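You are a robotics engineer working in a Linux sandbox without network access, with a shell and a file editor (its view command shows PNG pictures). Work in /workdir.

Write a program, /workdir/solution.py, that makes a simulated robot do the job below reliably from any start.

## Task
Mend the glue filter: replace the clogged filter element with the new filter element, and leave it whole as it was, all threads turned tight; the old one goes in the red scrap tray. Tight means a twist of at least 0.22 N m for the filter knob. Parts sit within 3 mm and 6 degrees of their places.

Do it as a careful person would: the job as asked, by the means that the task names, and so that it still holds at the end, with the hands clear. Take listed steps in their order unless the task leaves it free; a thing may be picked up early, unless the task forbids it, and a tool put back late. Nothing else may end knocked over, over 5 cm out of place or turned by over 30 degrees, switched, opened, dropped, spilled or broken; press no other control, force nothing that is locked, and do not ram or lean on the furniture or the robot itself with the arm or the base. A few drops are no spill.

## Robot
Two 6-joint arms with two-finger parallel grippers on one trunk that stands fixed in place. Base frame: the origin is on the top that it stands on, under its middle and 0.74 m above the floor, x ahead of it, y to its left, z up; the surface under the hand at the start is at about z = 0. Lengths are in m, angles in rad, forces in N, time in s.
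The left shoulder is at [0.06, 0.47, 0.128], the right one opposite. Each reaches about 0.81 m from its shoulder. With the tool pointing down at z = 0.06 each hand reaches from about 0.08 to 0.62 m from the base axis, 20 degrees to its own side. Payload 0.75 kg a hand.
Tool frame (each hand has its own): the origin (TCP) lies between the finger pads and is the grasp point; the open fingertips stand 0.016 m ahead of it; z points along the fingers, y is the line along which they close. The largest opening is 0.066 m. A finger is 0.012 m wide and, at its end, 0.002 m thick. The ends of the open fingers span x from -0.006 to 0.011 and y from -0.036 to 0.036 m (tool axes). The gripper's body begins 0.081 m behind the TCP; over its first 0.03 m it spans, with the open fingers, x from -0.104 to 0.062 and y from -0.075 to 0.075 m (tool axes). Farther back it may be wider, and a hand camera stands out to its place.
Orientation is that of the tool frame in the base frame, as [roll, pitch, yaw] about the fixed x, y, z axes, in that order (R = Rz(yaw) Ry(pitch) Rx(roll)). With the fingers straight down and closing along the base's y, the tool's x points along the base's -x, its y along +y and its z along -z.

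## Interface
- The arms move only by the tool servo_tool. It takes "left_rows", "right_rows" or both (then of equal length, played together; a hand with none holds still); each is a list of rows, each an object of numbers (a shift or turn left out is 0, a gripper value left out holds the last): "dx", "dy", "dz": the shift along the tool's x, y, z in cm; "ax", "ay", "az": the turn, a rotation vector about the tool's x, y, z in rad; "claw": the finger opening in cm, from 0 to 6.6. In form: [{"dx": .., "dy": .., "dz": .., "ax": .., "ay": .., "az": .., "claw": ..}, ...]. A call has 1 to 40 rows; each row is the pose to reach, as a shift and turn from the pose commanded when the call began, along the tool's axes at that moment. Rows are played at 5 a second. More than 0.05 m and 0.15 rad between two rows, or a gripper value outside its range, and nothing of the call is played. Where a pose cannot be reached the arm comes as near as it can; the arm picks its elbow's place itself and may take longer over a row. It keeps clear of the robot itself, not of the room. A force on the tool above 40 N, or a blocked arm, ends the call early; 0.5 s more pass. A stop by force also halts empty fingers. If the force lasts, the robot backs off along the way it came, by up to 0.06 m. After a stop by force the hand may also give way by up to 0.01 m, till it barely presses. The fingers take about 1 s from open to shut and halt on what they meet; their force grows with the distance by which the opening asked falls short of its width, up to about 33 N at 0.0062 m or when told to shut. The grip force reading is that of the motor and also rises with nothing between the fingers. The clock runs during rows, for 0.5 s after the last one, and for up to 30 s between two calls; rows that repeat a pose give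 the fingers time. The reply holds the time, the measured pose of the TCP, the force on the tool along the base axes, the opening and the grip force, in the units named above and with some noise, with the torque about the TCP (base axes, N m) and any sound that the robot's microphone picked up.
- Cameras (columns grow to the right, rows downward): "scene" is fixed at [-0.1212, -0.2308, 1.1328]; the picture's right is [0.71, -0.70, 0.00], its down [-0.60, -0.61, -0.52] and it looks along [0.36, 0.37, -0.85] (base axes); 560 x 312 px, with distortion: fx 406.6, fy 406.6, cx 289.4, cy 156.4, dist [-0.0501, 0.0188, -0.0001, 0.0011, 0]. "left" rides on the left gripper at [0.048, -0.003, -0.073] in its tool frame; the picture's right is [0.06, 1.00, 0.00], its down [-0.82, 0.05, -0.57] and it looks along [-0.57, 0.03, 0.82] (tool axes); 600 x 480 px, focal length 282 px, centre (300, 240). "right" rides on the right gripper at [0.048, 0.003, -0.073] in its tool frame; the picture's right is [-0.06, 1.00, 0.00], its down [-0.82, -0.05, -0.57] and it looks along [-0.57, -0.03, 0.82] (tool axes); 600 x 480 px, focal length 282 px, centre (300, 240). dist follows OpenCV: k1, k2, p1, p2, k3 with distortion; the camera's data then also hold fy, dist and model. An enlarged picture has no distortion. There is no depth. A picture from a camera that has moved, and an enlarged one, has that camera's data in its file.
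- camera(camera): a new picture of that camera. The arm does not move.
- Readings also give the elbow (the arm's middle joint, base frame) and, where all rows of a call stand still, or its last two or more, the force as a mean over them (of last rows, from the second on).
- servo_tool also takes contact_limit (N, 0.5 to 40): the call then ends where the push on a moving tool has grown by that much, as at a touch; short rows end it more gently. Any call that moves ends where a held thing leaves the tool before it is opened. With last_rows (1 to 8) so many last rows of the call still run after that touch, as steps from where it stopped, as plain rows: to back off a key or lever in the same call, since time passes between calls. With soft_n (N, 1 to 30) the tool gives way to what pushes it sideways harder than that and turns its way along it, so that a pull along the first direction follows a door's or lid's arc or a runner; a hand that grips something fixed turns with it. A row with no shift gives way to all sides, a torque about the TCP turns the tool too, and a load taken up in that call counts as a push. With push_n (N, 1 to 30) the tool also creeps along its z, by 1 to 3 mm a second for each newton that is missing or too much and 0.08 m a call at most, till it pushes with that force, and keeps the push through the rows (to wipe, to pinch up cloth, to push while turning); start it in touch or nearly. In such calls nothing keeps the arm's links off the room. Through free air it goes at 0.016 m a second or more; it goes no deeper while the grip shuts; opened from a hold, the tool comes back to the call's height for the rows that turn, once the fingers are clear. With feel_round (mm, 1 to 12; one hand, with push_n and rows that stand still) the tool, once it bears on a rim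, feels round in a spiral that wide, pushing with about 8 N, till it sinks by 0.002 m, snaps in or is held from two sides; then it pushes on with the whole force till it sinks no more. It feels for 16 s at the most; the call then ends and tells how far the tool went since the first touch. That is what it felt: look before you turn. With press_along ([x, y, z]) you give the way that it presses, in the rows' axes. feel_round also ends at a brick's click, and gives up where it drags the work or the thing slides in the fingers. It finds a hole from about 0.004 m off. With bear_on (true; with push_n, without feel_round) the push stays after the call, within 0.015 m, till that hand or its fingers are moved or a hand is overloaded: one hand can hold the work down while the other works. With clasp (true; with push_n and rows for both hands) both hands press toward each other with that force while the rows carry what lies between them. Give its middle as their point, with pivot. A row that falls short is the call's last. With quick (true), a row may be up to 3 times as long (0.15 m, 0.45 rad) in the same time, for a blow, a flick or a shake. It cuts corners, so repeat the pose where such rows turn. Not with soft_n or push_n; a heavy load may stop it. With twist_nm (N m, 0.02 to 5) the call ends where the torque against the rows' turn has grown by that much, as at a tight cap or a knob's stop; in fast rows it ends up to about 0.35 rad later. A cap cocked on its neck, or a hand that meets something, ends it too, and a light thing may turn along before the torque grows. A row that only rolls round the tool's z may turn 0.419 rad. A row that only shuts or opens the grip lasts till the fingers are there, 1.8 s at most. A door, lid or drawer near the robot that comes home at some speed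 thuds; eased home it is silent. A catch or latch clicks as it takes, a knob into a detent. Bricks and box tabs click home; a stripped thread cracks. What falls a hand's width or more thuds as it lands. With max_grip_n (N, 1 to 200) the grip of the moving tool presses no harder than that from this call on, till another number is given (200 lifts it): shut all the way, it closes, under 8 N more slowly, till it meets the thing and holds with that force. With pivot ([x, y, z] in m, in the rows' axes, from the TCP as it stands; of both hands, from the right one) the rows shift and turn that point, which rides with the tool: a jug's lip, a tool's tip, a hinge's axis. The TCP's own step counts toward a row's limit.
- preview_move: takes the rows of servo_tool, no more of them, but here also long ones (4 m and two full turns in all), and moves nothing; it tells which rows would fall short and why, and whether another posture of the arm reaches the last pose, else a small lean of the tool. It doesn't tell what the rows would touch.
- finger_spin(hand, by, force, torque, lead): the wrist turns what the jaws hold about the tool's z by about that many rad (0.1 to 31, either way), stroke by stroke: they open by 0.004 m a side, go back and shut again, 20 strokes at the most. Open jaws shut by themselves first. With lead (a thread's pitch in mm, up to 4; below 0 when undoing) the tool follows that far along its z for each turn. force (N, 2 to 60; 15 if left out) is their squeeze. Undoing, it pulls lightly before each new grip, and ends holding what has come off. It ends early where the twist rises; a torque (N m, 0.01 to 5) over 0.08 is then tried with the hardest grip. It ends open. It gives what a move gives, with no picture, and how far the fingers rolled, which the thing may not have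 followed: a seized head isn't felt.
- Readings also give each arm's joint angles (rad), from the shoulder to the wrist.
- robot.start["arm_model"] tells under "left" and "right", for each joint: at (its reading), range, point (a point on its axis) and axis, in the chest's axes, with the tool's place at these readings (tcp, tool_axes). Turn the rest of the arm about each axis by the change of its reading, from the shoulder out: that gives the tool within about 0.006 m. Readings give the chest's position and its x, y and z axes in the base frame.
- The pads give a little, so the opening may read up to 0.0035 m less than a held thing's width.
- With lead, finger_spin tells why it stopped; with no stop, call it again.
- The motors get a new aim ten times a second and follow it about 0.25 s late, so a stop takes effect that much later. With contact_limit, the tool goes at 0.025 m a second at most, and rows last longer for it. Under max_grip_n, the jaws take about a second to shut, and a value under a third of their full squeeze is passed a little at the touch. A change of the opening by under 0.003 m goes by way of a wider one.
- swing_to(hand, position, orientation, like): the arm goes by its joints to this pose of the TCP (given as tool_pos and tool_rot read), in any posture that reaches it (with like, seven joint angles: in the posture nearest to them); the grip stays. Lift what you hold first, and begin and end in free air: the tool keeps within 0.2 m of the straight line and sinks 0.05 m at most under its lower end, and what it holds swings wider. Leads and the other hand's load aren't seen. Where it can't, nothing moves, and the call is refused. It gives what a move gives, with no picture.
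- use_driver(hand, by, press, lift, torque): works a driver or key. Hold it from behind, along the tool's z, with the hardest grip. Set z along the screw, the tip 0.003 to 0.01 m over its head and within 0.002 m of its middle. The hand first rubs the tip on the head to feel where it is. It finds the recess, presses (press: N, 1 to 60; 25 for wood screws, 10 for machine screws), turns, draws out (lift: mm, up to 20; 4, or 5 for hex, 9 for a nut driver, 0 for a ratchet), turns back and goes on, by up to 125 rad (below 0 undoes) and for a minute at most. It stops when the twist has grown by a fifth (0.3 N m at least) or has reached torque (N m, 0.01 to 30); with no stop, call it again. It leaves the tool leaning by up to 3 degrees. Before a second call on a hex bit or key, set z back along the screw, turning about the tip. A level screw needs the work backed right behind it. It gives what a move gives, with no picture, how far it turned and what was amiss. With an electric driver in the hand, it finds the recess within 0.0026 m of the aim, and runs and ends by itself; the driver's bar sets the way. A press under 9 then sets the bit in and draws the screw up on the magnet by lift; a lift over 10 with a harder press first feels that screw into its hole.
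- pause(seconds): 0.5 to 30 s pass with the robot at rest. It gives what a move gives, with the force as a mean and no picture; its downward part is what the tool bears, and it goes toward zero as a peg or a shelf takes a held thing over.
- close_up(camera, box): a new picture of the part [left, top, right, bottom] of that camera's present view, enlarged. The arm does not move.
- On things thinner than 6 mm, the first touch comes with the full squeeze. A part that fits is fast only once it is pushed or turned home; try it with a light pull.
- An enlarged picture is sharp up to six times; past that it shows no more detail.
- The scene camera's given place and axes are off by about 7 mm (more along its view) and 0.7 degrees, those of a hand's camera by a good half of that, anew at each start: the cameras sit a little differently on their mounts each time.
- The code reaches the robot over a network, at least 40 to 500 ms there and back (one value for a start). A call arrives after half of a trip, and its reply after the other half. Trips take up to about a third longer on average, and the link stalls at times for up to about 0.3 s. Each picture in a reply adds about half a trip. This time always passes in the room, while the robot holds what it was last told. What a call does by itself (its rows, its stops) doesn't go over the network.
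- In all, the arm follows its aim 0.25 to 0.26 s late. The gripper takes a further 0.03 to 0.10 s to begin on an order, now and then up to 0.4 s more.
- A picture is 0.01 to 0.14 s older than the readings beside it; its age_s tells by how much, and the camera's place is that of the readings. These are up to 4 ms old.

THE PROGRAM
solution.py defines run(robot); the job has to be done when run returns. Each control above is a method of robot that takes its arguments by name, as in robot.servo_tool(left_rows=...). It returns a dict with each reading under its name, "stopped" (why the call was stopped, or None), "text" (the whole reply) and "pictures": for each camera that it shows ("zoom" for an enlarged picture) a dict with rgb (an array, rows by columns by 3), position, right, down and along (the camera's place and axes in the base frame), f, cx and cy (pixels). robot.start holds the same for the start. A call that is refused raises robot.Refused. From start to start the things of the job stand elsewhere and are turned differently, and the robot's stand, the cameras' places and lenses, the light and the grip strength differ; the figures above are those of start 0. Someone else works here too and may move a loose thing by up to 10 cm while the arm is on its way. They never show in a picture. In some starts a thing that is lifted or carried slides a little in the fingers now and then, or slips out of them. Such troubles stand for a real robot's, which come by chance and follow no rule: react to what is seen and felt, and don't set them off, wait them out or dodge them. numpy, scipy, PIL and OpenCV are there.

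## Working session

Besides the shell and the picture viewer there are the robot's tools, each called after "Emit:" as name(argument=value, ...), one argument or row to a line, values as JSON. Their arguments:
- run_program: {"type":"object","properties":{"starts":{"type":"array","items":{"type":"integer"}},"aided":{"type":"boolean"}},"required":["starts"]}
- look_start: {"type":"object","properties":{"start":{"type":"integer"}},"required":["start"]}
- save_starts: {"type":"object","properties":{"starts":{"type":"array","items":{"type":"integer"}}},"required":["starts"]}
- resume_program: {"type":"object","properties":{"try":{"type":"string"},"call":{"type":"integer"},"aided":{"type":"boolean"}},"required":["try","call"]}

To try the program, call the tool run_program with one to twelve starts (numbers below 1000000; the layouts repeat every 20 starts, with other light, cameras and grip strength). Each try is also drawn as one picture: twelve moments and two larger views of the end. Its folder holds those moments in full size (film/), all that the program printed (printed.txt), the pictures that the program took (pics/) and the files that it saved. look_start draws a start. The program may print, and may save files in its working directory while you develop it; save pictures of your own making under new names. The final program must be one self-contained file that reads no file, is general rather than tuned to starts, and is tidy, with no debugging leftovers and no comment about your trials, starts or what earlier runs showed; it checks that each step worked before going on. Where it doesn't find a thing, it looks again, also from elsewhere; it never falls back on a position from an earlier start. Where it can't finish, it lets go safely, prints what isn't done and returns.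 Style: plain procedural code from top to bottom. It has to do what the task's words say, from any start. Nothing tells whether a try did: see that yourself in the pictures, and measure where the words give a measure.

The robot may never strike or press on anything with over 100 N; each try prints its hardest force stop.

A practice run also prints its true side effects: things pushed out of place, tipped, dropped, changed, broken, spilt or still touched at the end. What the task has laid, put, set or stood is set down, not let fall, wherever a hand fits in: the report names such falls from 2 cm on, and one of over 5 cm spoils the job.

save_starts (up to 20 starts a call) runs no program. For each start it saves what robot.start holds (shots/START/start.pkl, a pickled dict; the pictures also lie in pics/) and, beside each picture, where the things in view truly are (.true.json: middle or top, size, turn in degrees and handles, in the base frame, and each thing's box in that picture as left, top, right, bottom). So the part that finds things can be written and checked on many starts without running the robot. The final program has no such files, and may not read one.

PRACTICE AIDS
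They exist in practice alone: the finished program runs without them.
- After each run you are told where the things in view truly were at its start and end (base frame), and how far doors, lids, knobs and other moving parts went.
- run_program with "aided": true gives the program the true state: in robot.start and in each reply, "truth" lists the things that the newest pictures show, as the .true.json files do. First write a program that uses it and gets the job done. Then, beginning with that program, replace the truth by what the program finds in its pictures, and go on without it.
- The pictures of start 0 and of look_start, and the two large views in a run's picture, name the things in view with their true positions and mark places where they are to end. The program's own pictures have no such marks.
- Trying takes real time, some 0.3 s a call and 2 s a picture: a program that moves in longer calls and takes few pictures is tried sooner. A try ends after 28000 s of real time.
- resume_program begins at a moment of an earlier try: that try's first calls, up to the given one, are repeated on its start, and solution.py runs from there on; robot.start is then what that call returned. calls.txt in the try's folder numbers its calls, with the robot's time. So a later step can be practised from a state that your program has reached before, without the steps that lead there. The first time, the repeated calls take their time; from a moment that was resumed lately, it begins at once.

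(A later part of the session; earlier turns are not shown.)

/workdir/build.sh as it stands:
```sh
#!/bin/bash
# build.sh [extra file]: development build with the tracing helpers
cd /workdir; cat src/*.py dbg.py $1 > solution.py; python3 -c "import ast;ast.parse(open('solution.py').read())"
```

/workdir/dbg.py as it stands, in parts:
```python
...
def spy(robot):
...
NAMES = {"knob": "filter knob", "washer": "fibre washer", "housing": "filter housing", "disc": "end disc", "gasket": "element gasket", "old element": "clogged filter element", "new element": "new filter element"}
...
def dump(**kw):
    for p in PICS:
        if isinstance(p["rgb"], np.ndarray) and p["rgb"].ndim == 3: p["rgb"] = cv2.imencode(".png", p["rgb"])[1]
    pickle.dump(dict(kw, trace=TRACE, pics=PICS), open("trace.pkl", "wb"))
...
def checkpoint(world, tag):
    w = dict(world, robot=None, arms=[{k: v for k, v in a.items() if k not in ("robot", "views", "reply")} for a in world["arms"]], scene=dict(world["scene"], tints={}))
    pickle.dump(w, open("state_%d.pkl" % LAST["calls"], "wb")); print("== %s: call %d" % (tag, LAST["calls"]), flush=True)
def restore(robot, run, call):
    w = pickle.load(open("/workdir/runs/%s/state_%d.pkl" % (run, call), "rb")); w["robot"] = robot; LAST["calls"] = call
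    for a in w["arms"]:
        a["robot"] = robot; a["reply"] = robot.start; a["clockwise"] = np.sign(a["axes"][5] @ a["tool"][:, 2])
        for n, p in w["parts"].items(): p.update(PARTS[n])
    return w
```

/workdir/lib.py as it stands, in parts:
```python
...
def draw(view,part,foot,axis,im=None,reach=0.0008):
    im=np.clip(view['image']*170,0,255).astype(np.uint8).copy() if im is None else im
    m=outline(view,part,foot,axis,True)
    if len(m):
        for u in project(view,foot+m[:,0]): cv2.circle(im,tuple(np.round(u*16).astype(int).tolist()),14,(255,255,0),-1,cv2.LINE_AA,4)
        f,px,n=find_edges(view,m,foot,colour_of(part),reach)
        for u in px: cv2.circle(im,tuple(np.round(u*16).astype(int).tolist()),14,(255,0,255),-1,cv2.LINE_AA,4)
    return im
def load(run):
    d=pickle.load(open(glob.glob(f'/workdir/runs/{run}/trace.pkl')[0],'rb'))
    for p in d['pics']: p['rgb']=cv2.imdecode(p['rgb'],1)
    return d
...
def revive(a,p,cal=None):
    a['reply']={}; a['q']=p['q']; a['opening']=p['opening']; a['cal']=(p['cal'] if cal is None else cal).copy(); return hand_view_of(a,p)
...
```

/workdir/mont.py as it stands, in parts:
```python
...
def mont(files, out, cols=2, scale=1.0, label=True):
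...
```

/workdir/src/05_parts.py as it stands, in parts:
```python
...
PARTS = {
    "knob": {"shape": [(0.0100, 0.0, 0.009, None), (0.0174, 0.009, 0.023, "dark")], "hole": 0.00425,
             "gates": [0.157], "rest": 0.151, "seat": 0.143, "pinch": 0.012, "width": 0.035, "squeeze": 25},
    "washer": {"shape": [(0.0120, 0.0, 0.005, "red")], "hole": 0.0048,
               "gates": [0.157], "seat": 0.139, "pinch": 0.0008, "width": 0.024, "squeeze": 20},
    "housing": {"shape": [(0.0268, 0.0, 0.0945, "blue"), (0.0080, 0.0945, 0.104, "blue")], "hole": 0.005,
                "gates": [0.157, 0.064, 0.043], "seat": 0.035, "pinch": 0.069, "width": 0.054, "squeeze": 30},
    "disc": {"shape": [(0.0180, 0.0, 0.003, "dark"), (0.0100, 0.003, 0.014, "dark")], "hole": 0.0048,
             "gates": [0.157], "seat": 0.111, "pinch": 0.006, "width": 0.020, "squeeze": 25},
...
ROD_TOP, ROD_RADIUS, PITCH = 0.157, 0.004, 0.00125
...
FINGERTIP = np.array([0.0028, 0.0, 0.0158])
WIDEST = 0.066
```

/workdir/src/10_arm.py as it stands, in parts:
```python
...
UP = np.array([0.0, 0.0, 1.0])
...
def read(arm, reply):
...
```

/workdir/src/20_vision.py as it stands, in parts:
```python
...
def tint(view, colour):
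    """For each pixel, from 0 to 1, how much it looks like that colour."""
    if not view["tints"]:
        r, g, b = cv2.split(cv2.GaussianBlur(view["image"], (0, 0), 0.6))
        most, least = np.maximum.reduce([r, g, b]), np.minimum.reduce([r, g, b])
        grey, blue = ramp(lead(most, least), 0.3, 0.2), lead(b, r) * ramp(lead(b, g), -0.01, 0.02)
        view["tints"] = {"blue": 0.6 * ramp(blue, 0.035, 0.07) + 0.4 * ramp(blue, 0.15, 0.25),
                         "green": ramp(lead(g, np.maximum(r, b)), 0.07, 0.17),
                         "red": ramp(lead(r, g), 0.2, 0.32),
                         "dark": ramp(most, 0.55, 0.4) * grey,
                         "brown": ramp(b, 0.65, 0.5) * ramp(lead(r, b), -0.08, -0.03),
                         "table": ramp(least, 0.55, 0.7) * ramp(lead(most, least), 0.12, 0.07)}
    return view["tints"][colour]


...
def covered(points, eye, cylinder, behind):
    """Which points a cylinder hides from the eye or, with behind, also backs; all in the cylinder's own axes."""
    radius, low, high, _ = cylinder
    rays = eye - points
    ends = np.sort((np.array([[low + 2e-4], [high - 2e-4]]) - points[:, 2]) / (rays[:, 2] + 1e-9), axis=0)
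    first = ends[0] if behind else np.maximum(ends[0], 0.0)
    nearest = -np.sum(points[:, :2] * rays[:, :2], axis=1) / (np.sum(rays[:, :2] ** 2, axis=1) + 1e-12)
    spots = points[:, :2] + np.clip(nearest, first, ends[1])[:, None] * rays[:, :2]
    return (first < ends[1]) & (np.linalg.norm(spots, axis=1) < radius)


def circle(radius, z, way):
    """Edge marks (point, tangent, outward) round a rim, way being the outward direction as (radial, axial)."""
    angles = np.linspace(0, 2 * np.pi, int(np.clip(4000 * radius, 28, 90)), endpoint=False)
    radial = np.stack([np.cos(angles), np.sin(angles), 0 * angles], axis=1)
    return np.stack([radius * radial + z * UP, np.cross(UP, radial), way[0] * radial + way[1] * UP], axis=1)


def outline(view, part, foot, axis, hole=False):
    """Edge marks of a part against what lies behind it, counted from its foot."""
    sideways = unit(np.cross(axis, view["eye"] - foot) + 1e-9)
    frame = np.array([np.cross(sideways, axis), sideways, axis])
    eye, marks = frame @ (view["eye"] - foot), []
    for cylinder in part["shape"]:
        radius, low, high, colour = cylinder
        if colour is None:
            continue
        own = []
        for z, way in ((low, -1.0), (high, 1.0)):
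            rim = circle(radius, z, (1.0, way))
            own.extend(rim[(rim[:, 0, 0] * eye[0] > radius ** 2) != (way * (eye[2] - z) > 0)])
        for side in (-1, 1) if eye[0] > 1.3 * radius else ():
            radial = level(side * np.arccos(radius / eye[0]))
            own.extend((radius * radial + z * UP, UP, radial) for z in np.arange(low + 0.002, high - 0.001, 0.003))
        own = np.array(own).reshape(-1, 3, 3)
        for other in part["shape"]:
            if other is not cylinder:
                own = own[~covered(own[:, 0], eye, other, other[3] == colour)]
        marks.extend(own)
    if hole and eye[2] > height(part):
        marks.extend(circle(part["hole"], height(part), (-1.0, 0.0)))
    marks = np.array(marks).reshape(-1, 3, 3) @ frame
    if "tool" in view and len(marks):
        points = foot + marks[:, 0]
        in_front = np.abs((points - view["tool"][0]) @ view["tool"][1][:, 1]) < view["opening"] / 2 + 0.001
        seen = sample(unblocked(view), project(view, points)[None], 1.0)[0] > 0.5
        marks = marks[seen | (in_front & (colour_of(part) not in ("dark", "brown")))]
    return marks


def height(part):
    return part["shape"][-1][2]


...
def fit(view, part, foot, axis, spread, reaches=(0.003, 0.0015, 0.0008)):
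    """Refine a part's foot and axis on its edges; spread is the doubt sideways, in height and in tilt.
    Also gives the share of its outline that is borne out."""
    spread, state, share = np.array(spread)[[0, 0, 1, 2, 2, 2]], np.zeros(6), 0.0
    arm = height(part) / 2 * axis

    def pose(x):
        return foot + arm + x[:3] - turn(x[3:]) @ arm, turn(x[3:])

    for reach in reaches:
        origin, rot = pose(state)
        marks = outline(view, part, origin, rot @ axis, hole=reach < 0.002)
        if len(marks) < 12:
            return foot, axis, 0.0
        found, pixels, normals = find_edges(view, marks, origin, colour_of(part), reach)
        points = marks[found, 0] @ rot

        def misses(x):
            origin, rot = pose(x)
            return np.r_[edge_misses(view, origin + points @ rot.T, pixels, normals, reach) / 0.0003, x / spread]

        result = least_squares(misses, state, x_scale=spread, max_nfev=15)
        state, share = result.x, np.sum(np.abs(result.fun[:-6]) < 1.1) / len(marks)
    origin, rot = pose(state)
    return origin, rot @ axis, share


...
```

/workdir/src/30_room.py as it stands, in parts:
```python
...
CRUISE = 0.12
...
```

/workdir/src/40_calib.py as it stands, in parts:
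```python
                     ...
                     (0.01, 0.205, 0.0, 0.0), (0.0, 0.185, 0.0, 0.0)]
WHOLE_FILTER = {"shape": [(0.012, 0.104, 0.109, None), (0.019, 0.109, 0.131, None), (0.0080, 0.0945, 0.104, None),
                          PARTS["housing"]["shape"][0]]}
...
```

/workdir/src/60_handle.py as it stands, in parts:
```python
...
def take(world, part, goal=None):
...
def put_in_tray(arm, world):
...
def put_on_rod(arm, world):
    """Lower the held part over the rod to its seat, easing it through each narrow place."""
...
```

```bash
cd /workdir; ls runs; cat runs/021_start0/printed.txt | tail -60; ls runs/021_start0; cat last.sh; cat mont.py
```

```text
002_start0
003_start0
004_start0
005_start0
006_start0
007_start0
008_start0
009_start0
010_start0
011_start0
012_start0
013_start0
014_start0
014_start12
014_start17
014_start9
015_start12
015_start17
016_start0
017_start0
018_start0
019_start0
020_start0
021_start0
tray [0.247  0.2935 0.004 ] [0.247  0.2935 0.004 ] 0.8256880044937134 97
  see #155 gasket on rod foot [139.1  17.4 101.7] moved [ 0.1 -0.2 -1.3] tilt [-0.1  0.2] share 0.85 TRUE [0.148, 0.02, 0.107] foot [0.103, 0.111] tilt 0
   hover left t 344.0 miss [ 0.2  0.1 67.9] deg [ 0.  -0.  -0.4] F [-1.1, 3.3, -1.9]
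   down left t 349.1 miss [ 0.1 -0.2 -0.3] deg [ 0.2 -0.  -0.1] F [0.6, -1.9, -0.3]
   settled left t 349.1 miss [ 0.1 -0.2 -0.3] deg [ 0.2 -0.  -0.1] F [0.6, -1.9, -0.3]
grip left t 351.0 p [139.4  14.7 122.3] tilt [0.03 0.23] w 32.7 g 12.7 F [1.1, -1.5, -0.9] M [0.09, 0.06, 0.0] 
  see #158 gasket held foot [139.   16.9 101.3] moved [-0.  -0.7 -1.7] tilt [0.6 1.2] share 0.83 TRUE [0.148, 0.02, 0.107] foot [0.103, 0.111] tilt 0
  hold [ 2.2 -0.1 21. ] [1.3 0.9]
lifted left t 354.5 p [139.1  14.9 185.7] tilt [0.09 0.26] w 32.7 g 12.8 F [0.5, -1.7, -0.2] M [0.0, 0.04, 0.0] 
  see #161 gasket held foot [155.9 257.5 120.1] moved [ 0.4  0.2 -0.6] tilt [0.8 1. ] share 0.91 TRUE [0.161, 0.26, 0.127] foot [0.122, 0.131] tilt 1
  hold [ 1.8 -0.  21.6] [0.3 1.4]
  stock disc 0.99 [175. 163.  -0.] 0.5
  bare 973 973 0
   set down left t 366.3 miss [ 0.3 -0.8 -0.1] deg [ 0.  -0.2 -0.2] F [0.7, -1.6, -0.1]
  see #166 gasket on table foot [127.3 246.8  -1.4] moved [-0.7 -0.1 -1.4] tilt [0.3 0.3] share 0.91 TRUE [0.133, 0.249, 0.004] foot [0.0, 0.008] tilt 0
== gasket off: call 166
  see #168 old element on rod foot [138.8  16.9  41.6] moved [-0.3 -0.6 -1.4] tilt [-0.1  0.2] share 0.73 TRUE [0.148, 0.02, 0.073] foot [0.043, 0.103] tilt 0
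   hover left t 376.1 miss [-0.5 -0.2 90.1] deg [-0.1  0.   0. ] F [1.0, -2.8, 1.5]
   down left t 382.3 miss [-0.   0.6  0.1] deg [ 0.1  0.  -0.1] F [0.1, -0.3, 0.6]
   settled left t 382.3 miss [-0.   0.6  0.1] deg [ 0.1  0.  -0.1] F [0.1, -0.3, 0.6]
grip left t 383.9 p [139.4  15.3 100.9] tilt [0.08 0.12] w 31.5 g 15.8 F [-0.2, -3.1, 0.9] M [0.14, 0.05, 0.01] 
  see #171 old element held foot [138.8  16.9  41.2] moved [-0.3 -0.6 -1.8] tilt [-0.3 -0.1] share 0.83 TRUE [0.148, 0.02, 0.073] foot [0.043, 0.103] tilt 0
  hold [ 1.6 -0.4 59.8] [ 0.1 -0.2]
lifted left t 388.9 p [139.5  15.1 224.3] tilt [0.11 0.26] w 31.5 g 16.5 F [0.7, -3.3, 1.4] M [0.14, 0.04, 0.0] 
  see #174 old element held foot [270.  271.4 119.6] moved [ 1.9 -0.8 -0.4] tilt [-1.2  0.9] share 0.97 TRUE [0.274, 0.277, 0.152] foot [0.122, 0.182] tilt 0
  hold [-0.4  0.3 60.2] [ 1.6 -0.5]
  stock disc 0.97 [175. 163.  -0.] 0.2
  tray 0.8118250370025635 [0.247  0.2935 0.004 ] [0.247  0.2935 0.004 ]
   set down left t 400.0 miss [ 0.3 -0.4 -0.4] deg [ 0.1 -0.  -0.1] F [1.0, -2.0, 0.2]
  see #179 old element in tray foot [252.7 297.    2.8] moved [ 5.3  3.7 -1.2] tilt [0.  0.9] share 0.21 TRUE [0.251, 0.299, 0.034] foot [0.004, 0.064] tilt 0
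FAILED the old element does not stand where it was put
calls.txt
film
film.png
pics
printed.txt
solution.py
state_166.pkl
trace.pkl
#!/bin/bash
# montage of the newest run's pictures
D=$(ls -d runs/* | tail -1); echo $D
python3 mont.py v/a.png ${1:-4} ${2:-0.8} $(ls $D/pics/*.png | grep -v /000_ | tail -${3:-24})
import sys
from PIL import Image, ImageDraw
def mont(files, out, cols=2, scale=1.0, label=True):
    ims=[Image.open(f).convert('RGB') if isinstance(f,str) else Image.fromarray(f) for f in files]
    ims=[i.resize((int(i.width*scale),int(i.height*scale)),Image.LANCZOS) for i in ims]
    w=max(i.width for i in ims);h=max(i.height for i in ims)
    rows=(len(ims)+cols-1)//cols
    M=Image.new('RGB',(w*cols,h*rows))
    for k,i in enumerate(ims):
        M.paste(i,((k%cols)*w,(k//cols)*h))
        if label and isinstance(files[k],str): ImageDraw.Draw(M).text(((k%cols)*w+3,(k//cols)*h+3),files[k][-32:],fill=(255,255,0))
    M.save(out)
if __name__=='__main__':
    mont(sys.argv[4:],sys.argv[1],int(sys.argv[2]),float(sys.argv[3]))
```

View /workdir/start0/pics/000_scene.png

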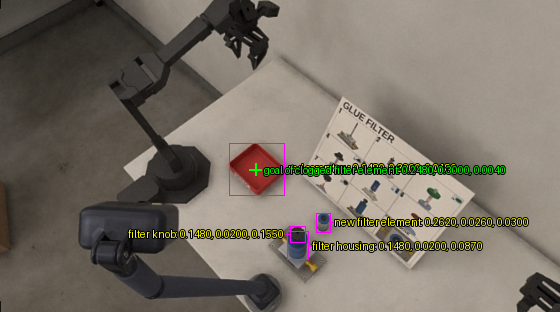

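```bash
cd /workdir; sed -i 's|"brown": ramp(b, 0.65, 0.5) \* ramp(lead(r, b), -0.08, -0.03),|"brown": ramp(b, 0.65, 0.5) * ramp(lead(r, b), -0.08, -0.03) * ramp(lead(r, g), 0.40, 0.33),|' src/20_vision.py; grep -n '"brown"' src/*.py
cat > t_dim.py <<'EOF'
from lib import *
ims=[]
for run in ('019_start0','020_start0','021_start0'):
    d=load(run); arms=d['arms']
    for p in d['pics']:
        if 'part' not in p: continue
        a=arms[p['side']]; a['held']=None
        v=revive(a,p); part=PARTS[p['part']]
        tr=[t for t in p['truth'] or [] if t['name']==NAMES[p['part']] and 'centre' in t]
        f,ax,sh=fit(v,part,p['found'][0],p['found'][1],(0.003,0.003,0.02))
        print(run,p['call'],p['part'],p['state'],np.round(f*1000,1),round(sh,2), tr[0].get('foot_top_z') if tr else None, 'zoom %.1f'%(v['f']/282))
        if p['state']!='held' or 1:
            ims.append((p['part'],p['state'],draw(v,part,f,ax)))
sel=[];seen=set()
for n,s,im in ims:
    if (n,s) not in seen and n in ('washer','disc','gasket','old element'): seen.add((n,s)); sel.append(im)
mont(sel,'v/a.png',3,1.0)
EOF
python3 t_dim.py
```

```text
src/05_parts.py:17:    "old element": {"shape": [(0.0170, 0.0, 0.060, "brown")], "hole": 0.0093,
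src/20_vision.py:114:                         "brown": ramp(b, 0.65, 0.5) * ramp(lead(r, b), -0.08, -0.03) * ramp(lead(r, g), 0.40, 0.33),
src/20_vision.py:187:        marks = marks[seen | (in_front & (colour_of(part) not in ("dark", "brown")))]
src/20_vision.py:309:    seen = unblocked(view) * (1.0 - tint(view, "brown") * (1.0 - tint(view, "red")))
019_start0 42 knob on rod [138.8  17.9 143.2] 0.71 [0.143, 0.166] zoom 4.7
019_start0 102 knob held [139.6  16.1 155.7] 0.78 [0.157, 0.18] zoom 3.4
019_start0 106 knob held [102.3 188.2  19.8] 0.77 [0.02, 0.044] zoom 3.4
019_start0 110 knob on table [103.8 187.5   0.1] 0.71 [0.0, 0.023] zoom 3.7
019_start0 112 washer on rod [139.2  16.9 137. ] 0.83 [0.139, 0.144] zoom 5.0
019_start0 115 washer held [138.9  16.6 136.8] 0.79 [0.139, 0.144] zoom 5.0
019_start0 118 washer held [ 68.  247.   19.3] 0.99 [0.021, 0.027] zoom 5.0
019_start0 122 washer on table [ 67.2 247.9  -2.1] 0.97 [0.0, 0.005] zoom 5.0
019_start0 124 housing on rod [139.   17.6  35.3] 0.62 [0.035, 0.139] zoom 3.3
019_start0 127 housing held [138.9  17.5  35.1] 0.73 [0.035, 0.139] zoom 1.4
019_start0 130 housing held [ 20.8 185.5  23.2] 0.76 [0.023, 0.127] zoom 1.4
020_start0 124 housing on rod [138.8  17.6  35.2] 0.62 [0.035, 0.139] zoom 3.3
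020_start0 127 housing held [139.4  17.3  35.3] 0.75 [0.035, 0.139] zoom 1.3
020_start0 130 housing held [ 15.6 158.2 119.2] 0.79 [0.119, 0.223] zoom 1.0
020_start0 136 housing on table [ 19.6 188.1   0.3] 0.61 [0.0, 0.104] zoom 2.6
020_start0 138 disc on rod [139.1  17.2 109.9] 0.84 [0.111, 0.125] zoom 5.0
020_start0 141 disc held [138.4  17.5 110.8] 0.85 [0.111, 0.125] zoom 3.2
020_start0 144 disc held [173.9 133.  119. ] 0.74 [0.119, 0.136] zoom 1.0
020_start0 149 disc on table [175.  163.9  -1.3] 0.98 [0.0, 0.014] zoom 3.7
020_start0 151 gasket on rod [138.9  17.3 101.6] 0.85 [0.103, 0.111] zoom 5.0
020_start0 154 gasket held [138.8  16.8 101.2] 0.84 [0.103, 0.111] zoom 3.5
021_start0 155 gasket on rod [139.2  17.3 101.5] 0.85 [0.103, 0.111] zoom 5.0
021_start0 158 gasket held [139.   16.8 101.2] 0.82 [0.103, 0.111] zoom 3.5
021_start0 161 gasket held [155.9 257.5 120.2] 0.9 [0.122, 0.131] zoom 1.0
021_start0 166 gasket on table [127.2 246.8  -1.4] 0.91 [0.0, 0.008] zoom 4.2
021_start0 168 old element on rod [138.8  16.9  40.9] 0.73 [0.043, 0.103] zoom 5.0
021_start0 171 old element held [138.8  16.9  41.2] 0.83 [0.043, 0.103] zoom 2.5
021_start0 174 old element held [269.  272.  119.9] 0.99 [0.122, 0.182] zoom 1.0
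021_start0 179 old element in tray [252.5 297.2   2.9] 0.2 [0.004, 0.064] zoom 4.1
```

View /workdir/v/a.png

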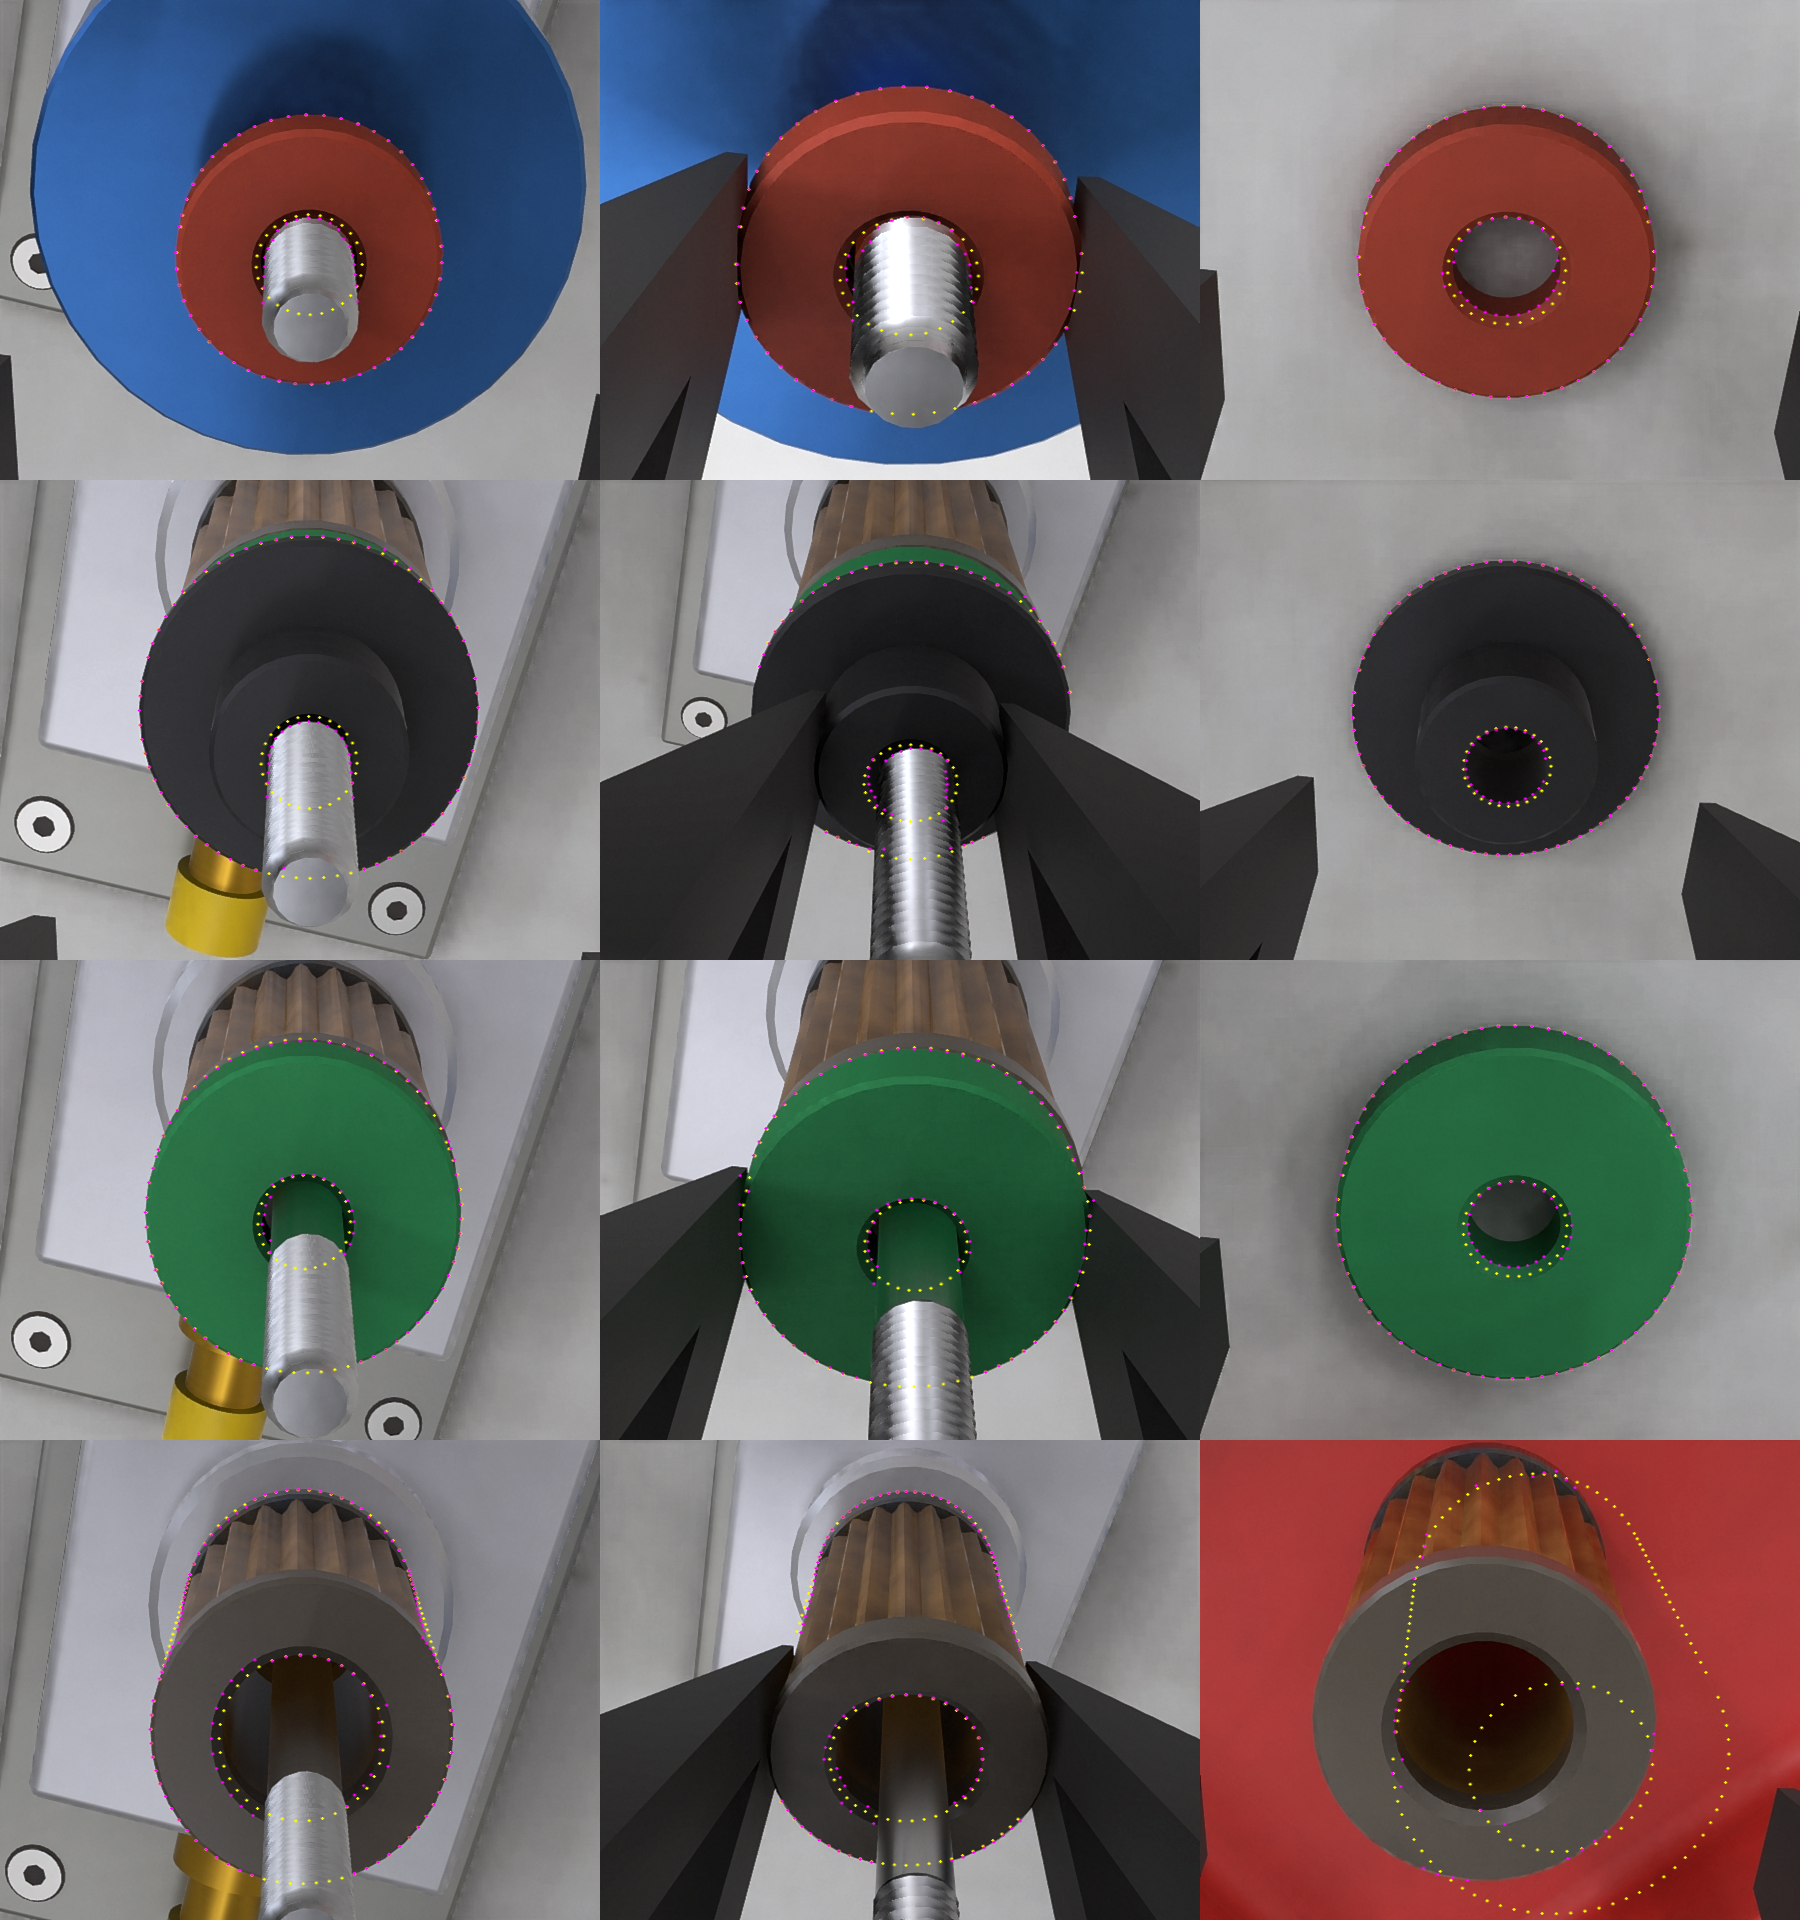

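```bash
cd /workdir; python3 - <<'EOF'
import re
s=open('src/20_vision.py').read()
s=s.replace("def outline(view, part, foot, axis, hole=False):","def outline(view, part, foot, axis):")
s=s.replace("for z, way in ((low, -1.0), (high, 1.0)):","for z, way in ((low + BEVEL, -1.0), (high - BEVEL, 1.0)):")
s=s.replace("""    if hole and eye[2] > height(part):
        marks.extend(circle(part["hole"], height(part), (-1.0, 0.0)))
""","")
s=s.replace("marks = outline(view, part, origin, rot @ axis, hole=reach < 0.002)","marks = outline(view, part, origin, rot @ axis)")
s=s.replace("np.array([[low + 2e-4], [high - 2e-4]])","np.array([[low + BEVEL], [high - BEVEL]])")
open('src/20_vision.py','w').write(s)
s=open('src/05_parts.py').read()
s=s.replace("WIDEST = 0.066","WIDEST = 0.066\nBEVEL = 0.0006")
open('src/05_parts.py','w').write(s)
s=open('lib.py').read()
s=s.replace("outline(view,part,foot,axis,True)","outline(view,part,foot,axis)")
open('lib.py','w').write(s)
EOF
cat > t_dim.py <<'EOF'
from lib import *
import copy
ims=[]
for run in ('019_start0','020_start0','021_start0'):
    d=load(run); arms=d['arms']
    for p in d['pics']:
        if 'part' not in p: continue
        a=arms[p['side']]; a['held']=None
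        v=revive(a,p); part=PARTS[p['part']]
        tr=[t for t in p['truth'] or [] if t['name']==NAMES[p['part']] and 'centre' in t]
        out=[]
        for dr in (0,-0.0001,-0.0002):
            pp=copy.deepcopy(part); pp['shape']=[(c[0]+dr,)+c[1:] for c in pp['shape']]
            g=p['found'][0] if p['state']!='in tray' else p['guess'][0]
            f,ax,sh=fit(v,pp,g,p['found'][1],(0.003,0.01,0.02))
            out.append('%s %.2f'%(np.round(f*1000,1),sh))
        print(run[:3],p['call'],p['part'],p['state'],*out, tr[0].get('foot_top_z') if tr else None, 'zoom %.1f'%(v['f']/282))
EOF
python3 t_dim.py
```

```text
019 42 knob on rod [138.9  17.7 143.2] 0.69 [138.7  18.2 144. ] 0.70 [138.7  18.6 144.2] 0.72 [0.143, 0.166] zoom 4.7
019 102 knob held [139.8  16.3 155.6] 0.74 [139.8  16.  156. ] 0.74 [139.8  15.8 156.5] 0.74 [0.157, 0.18] zoom 3.4
019 106 knob held [102.3 188.1  20. ] 0.73 [102.3 188.3  20.3] 0.75 [102.4 188.5  20.7] 0.78 [0.02, 0.044] zoom 3.4
019 110 knob on table [103.7 187.4  -0.3] 0.74 [103.6 187.7   0.3] 0.74 [103.6 188.    0.9] 0.70 [0.0, 0.023] zoom 3.7
019 112 washer on rod [139.1  17.4 138.4] 1.00 [139.   17.8 139.4] 1.00 [138.9  18.1 140.4] 1.00 [0.139, 0.144] zoom 5.0
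019 115 washer held [138.8  17.3 138.1] 0.92 [138.7  17.7 138.8] 0.92 [138.6  18.  139.5] 0.92 [0.139, 0.144] zoom 5.0
019 118 washer held [ 67.9 247.9  20.8] 0.98 [ 67.8 248.3  21.5] 0.98 [ 67.8 248.7  22.1] 0.98 [0.021, 0.027] zoom 5.0
019 122 washer on table [ 67.1 248.5  -0.6] 1.00 [ 67.1 248.9   0.3] 1.00 [ 67.  249.3   1.1] 1.00 [0.0, 0.005] zoom 5.0
019 124 housing on rod [139.   17.7  36. ] 0.63 [138.9  17.8  36.5] 0.64 [138.9  17.9  37. ] 0.64 [0.035, 0.139] zoom 3.3
019 127 housing held [138.9  17.6  35.7] 0.77 [138.9  17.8  36. ] 0.76 [138.8  17.9  36.2] 0.76 [0.035, 0.139] zoom 1.4
019 130 housing held [ 20.9 185.7  23.8] 0.80 [ 20.9 185.8  24. ] 0.81 [ 20.9 186.   24.3] 0.80 [0.023, 0.127] zoom 1.4
020 124 housing on rod [138.8  17.7  35.9] 0.63 [138.8  17.8  36.4] 0.63 [138.7  18.   36.9] 0.63 [0.035, 0.139] zoom 3.3
020 127 housing held [139.4  17.5  35.9] 0.78 [139.4  17.6  36.1] 0.79 [139.3  17.8  36.3] 0.78 [0.035, 0.139] zoom 1.3
020 130 housing held [ 15.6 158.3 119.8] 0.84 [ 15.6 158.5 120.1] 0.85 [ 15.6 158.6 120.3] 0.85 [0.119, 0.223] zoom 1.0
020 136 housing on table [ 19.6 188.2   0.9] 0.57 [ 19.6 188.3   1.4] 0.57 [ 19.7 188.5   1.8] 0.57 [0.0, 0.104] zoom 2.6
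020 138 disc on rod [139.1  17.3 110.4] 0.90 [139.1  17.5 111.1] 0.90 [139.   17.8 112. ] 0.92 [0.111, 0.125] zoom 5.0
020 141 disc held [138.4  17.7 111.4] 0.93 [138.3  17.9 111.7] 0.93 [138.3  18.2 112.3] 0.93 [0.111, 0.125] zoom 3.2
020 144 disc held [173.8 133.4 119.8] 1.00 [173.8 133.7 120.3] 1.00 [173.8 134.  120.8] 1.00 [0.119, 0.136] zoom 1.0
020 149 disc on table [175.  164.1  -0.5] 1.00 [175.  164.4   0.1] 1.00 [175.  164.7   0.8] 1.00 [0.0, 0.014] zoom 3.7
020 151 gasket on rod [138.8  17.5 102.6] 0.89 [138.8  17.8 103.4] 0.90 [138.7  18.  104.3] 0.90 [0.103, 0.111] zoom 5.0
020 154 gasket held [138.7  17.2 102.2] 0.90 [138.6  17.5 102.7] 0.90 [138.5  17.7 103.2] 0.90 [0.103, 0.111] zoom 3.5
021 155 gasket on rod [139.1  17.5 102.6] 0.90 [139.   17.8 103.5] 0.90 [139.   18.1 104.4] 0.90 [0.103, 0.111] zoom 5.0
021 158 gasket held [138.9  17.2 102.3] 0.89 [138.8  17.5 102.7] 0.90 [138.8  17.7 103.2] 0.90 [0.103, 0.111] zoom 3.5
021 161 gasket held [155.5 257.3 121.2] 1.00 [155.3 257.2 121.8] 0.99 [155.  257.1 122.2] 0.99 [0.122, 0.131] zoom 1.0
021 166 gasket on table [127.  246.7  -0.5] 1.00 [126.7 246.6   0.1] 1.00 [126.5 246.5   0.8] 1.00 [0.0, 0.008] zoom 4.2
021 168 old element on rod [138.7  17.   41.3] 0.90 [138.7  17.2  42.3] 0.90 [138.6  17.5  43.3] 0.90 [0.043, 0.103] zoom 5.0
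021 171 old element held [138.7  17.1  40.6] 0.92 [138.7  17.3  41. ] 0.91 [138.6  17.5  41.4] 0.91 [0.043, 0.103] zoom 2.5
021 174 old element held [268.5 272.2 119.8] 0.99 [268.5 272.4 120.1] 0.99 [268.3 272.5 120.6] 0.99 [0.122, 0.182] zoom 1.0
021 179 old element in tray [245.5 294.3   3. ] 0.93 [245.3 294.4   3.6] 0.93 [245.2 294.6   4.3] 0.93 [0.004, 0.064] zoom 4.1
```

```bash
cd /workdir; python3 - <<'EOF'
s=open('src/05_parts.py').read()
s=s.replace('(0.0120, 0.0, 0.005, "red")','(0.0119, 0.0, 0.005, "red")')
s=s.replace('(0.0268, 0.0, 0.0945, "blue"), (0.0080, 0.0945, 0.104, "blue")','(0.0269, 0.0, 0.095, "blue"), (0.0080, 0.095, 0.104, "blue")')
s=s.replace('(0.0180, 0.0, 0.003, "dark"), (0.0100, 0.003, 0.014, "dark")','(0.0179, 0.0, 0.003, "dark"), (0.0099, 0.003, 0.014, "dark")')
s=s.replace('(0.0170,','(0.0169,')
open('src/05_parts.py','w').write(s)
s=open('src/40_calib.py').read()
s=s.replace("(0.0080, 0.0945, 0.104, None)","(0.0080, 0.095, 0.104, None)")
open('src/40_calib.py','w').write(s)
EOF
python3 t_dim.py | grep -E "housing|old"
cat > e4.py <<'EOF'

def run(robot):
    spy(robot)
    world = restore(robot, "021_start0", 166)
    try:
        P = world["parts"]
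        put_in_tray(take(world, P["old element"], world["tray"] + CRUISE * UP), world); checkpoint(world, "old off")
        for n in ("new element", "gasket", "disc", "housing", "washer", "knob"):
            arm = take(world, P[n], world["site"] + (ROD_TOP + 0.012) * UP)
            put_on_rod(arm, world); checkpoint(world, n + " on")
    except RuntimeError as e:
        print("FAILED", e)
    finally: dump(site=world["site"], arms={a["side"]: {k: v for k, v in a.items() if k not in ("robot", "views", "reply")} for a in world["arms"]})
EOF
./build.sh e4.py
```

```text
019 124 housing on rod [139.   17.5  35. ] 0.64 [139.   17.6  35.5] 0.64 [138.9  17.8  36. ] 0.64 [0.035, 0.139] zoom 3.3
019 127 housing held [139.   17.4  35. ] 0.76 [138.9  17.6  35.2] 0.76 [138.9  17.7  35.5] 0.76 [0.035, 0.139] zoom 1.4
019 130 housing held [ 20.9 185.5  23.1] 0.80 [ 20.9 185.6  23.3] 0.80 [ 20.9 185.8  23.6] 0.80 [0.023, 0.127] zoom 1.4
020 124 housing on rod [138.8  17.5  34.9] 0.63 [138.8  17.6  35.4] 0.63 [138.8  17.8  35.9] 0.63 [0.035, 0.139] zoom 3.3
020 127 housing held [139.5  17.3  35.2] 0.78 [139.4  17.4  35.4] 0.77 [139.4  17.6  35.6] 0.77 [0.035, 0.139] zoom 1.3
020 130 housing held [ 15.6 158.2 119.1] 0.84 [ 15.6 158.3 119.3] 0.84 [ 15.6 158.4 119.6] 0.84 [0.119, 0.223] zoom 1.0
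020 136 housing on table [ 19.7 188.    0. ] 0.57 [ 19.7 188.2   0.4] 0.57 [ 19.7 188.3   0.9] 0.57 [0.0, 0.104] zoom 2.6
021 168 old element on rod [138.7  17.2  42.3] 0.90 [138.6  17.5  43.3] 0.90 [138.5  17.7  44.2] 0.89 [0.043, 0.103] zoom 5.0
021 171 old element held [138.7  17.3  41. ] 0.91 [138.6  17.5  41.4] 0.91 [138.6  17.7  41.9] 0.92 [0.043, 0.103] zoom 2.5
021 174 old element held [268.5 272.4 120.1] 0.99 [268.3 272.5 120.6] 0.99 [268.1 272.6 121. ] 1.00 [0.122, 0.182] zoom 1.0
021 179 old element in tray [245.3 294.4   3.6] 0.93 [245.2 294.6   4.3] 0.93 [245.  294.7   4.9] 0.93 [0.004, 0.064] zoom 4.1
```

Emit:
resume_program(
  try="021_start0",
  call=166,
  aided=true,
)

```text
start 0: the program ran to its end; ended at 412 s after 17 calls; force stops 0; side effects: none; picture: runs/022_start0/film.png
truly, at the start (base frame, m): new filter element middle [0.262, 0.026, 0.03], turned -3.0 degrees; filter housing middle [0.148, 0.02, 0.087], turned -90.0 degrees; filter knob middle [0.148, 0.02, 0.155], turned -90.0 degrees; red scrap tray top [0.248, 0.3, 0.004], turned -90.0 degrees; red scrap tray middle [0.248, 0.3, 0.018], turned -90.0 degrees
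truly, at the end (base frame, m): new filter element middle [0.256, -0.038, 0.03], turned -2.0 degrees; element gasket middle [0.133, 0.249, 0.004], turned 8.0 degrees; end disc middle [0.182, 0.166, 0.007], turned -102.0 degrees; filter housing middle [0.027, 0.187, 0.052], turned -109.0 degrees; fibre washer middle [0.073, 0.25, 0.003], turned -99.0 degrees; filter knob middle [0.111, 0.189, 0.012], turned -179.0 degrees; clogged filter element middle [0.252, 0.297, 0.034], turned -54.0 degrees; red scrap tray top [0.248, 0.3, 0.004], turned -90.0 degrees; leaflet middle [0.435, -0.025, 0.133], turned -90.0 degrees; red scrap tray middle [0.248, 0.3, 0.018], turned -90.0 degrees
  see #168 old element on rod foot [138.8  17.   42.7] moved [-0.2 -0.6 -0.3] tilt [-0.   0.4] share 0.82 TRUE [0.148, 0.02, 0.073] foot [0.043, 0.103] tilt 0
   hover left t 375.9 miss [ 0.   0.2 88.9] deg [0.1 0.1 0.1] F [0.9, -1.5, 0.1]
   down left t 382.1 miss [-0.6  0.8  0. ] deg [ 0.1 -0.  -0.1] F [0.5, -0.2, -0.6]
   settled left t 382.1 miss [-0.6  0.8  0. ] deg [ 0.1 -0.  -0.1] F [0.5, -0.2, -0.6]
grip left t 383.8 p [138.9  15.6 100.8] tilt [0.03 0.06] w 31.5 g 15.7 F [1.3, -2.7, 0.9] M [0.16, 0.06, 0.03] 
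  see #171 old element held foot [138.7  17.   40.6] moved [-0.3 -0.5 -2.4] tilt [ 0.4 -2. ] share 0.91 TRUE [0.147, 0.02, 0.073] foot [0.043, 0.103] tilt 0
  hold [ 1.4 -0.  60.2] [-2.   0.1]
lifted left t 388.8 p [138.9  15.5 224.5] tilt [0.01 0.12] w 31.5 g 15.8 F [0.4, -1.1, 0.0] M [0.06, 0.05, 0.03] 
  see #174 old element held foot [268.  272.7 120.2] moved [-0.   0.2 -0.2] tilt [0.  0.2] share 0.97 TRUE [0.273, 0.278, 0.153] foot [0.122, 0.183] tilt 2
  hold [ 1.6  0.1 60.4] [-2.1  0.2]
  stock disc 1.0 [175. 164.  -0.] 0.1
  tray 0.8161054849624634 [0.247  0.2935 0.004 ] [0.247  0.2935 0.004 ]
   set down left t 399.7 miss [-0.  -0.6 -0.3] deg [ 0.1  0.1 -0.2] F [-0.4, 0.9, -0.2]
  see #179 old element in tray foot [247.5 292.3   3.1] moved [ 0.5 -0.7 -0.9] tilt [-0.4  0.3] share 1.00 TRUE [0.252, 0.297, 0.034] foot [0.004, 0.064] tilt 0
== old off: call 179
  stock new element 0.77 [252.  23.   0.] 0.5
  see #183 new element on table foot [247.6  22.4  -0. ] moved [-4.5 -0.5 -0. ] tilt [ 0. -0.] share 0.07 TRUE [0.256, -0.038, 0.03] foot [0.0, 0.06] tilt 0
FAILED the new element is not where it was
```

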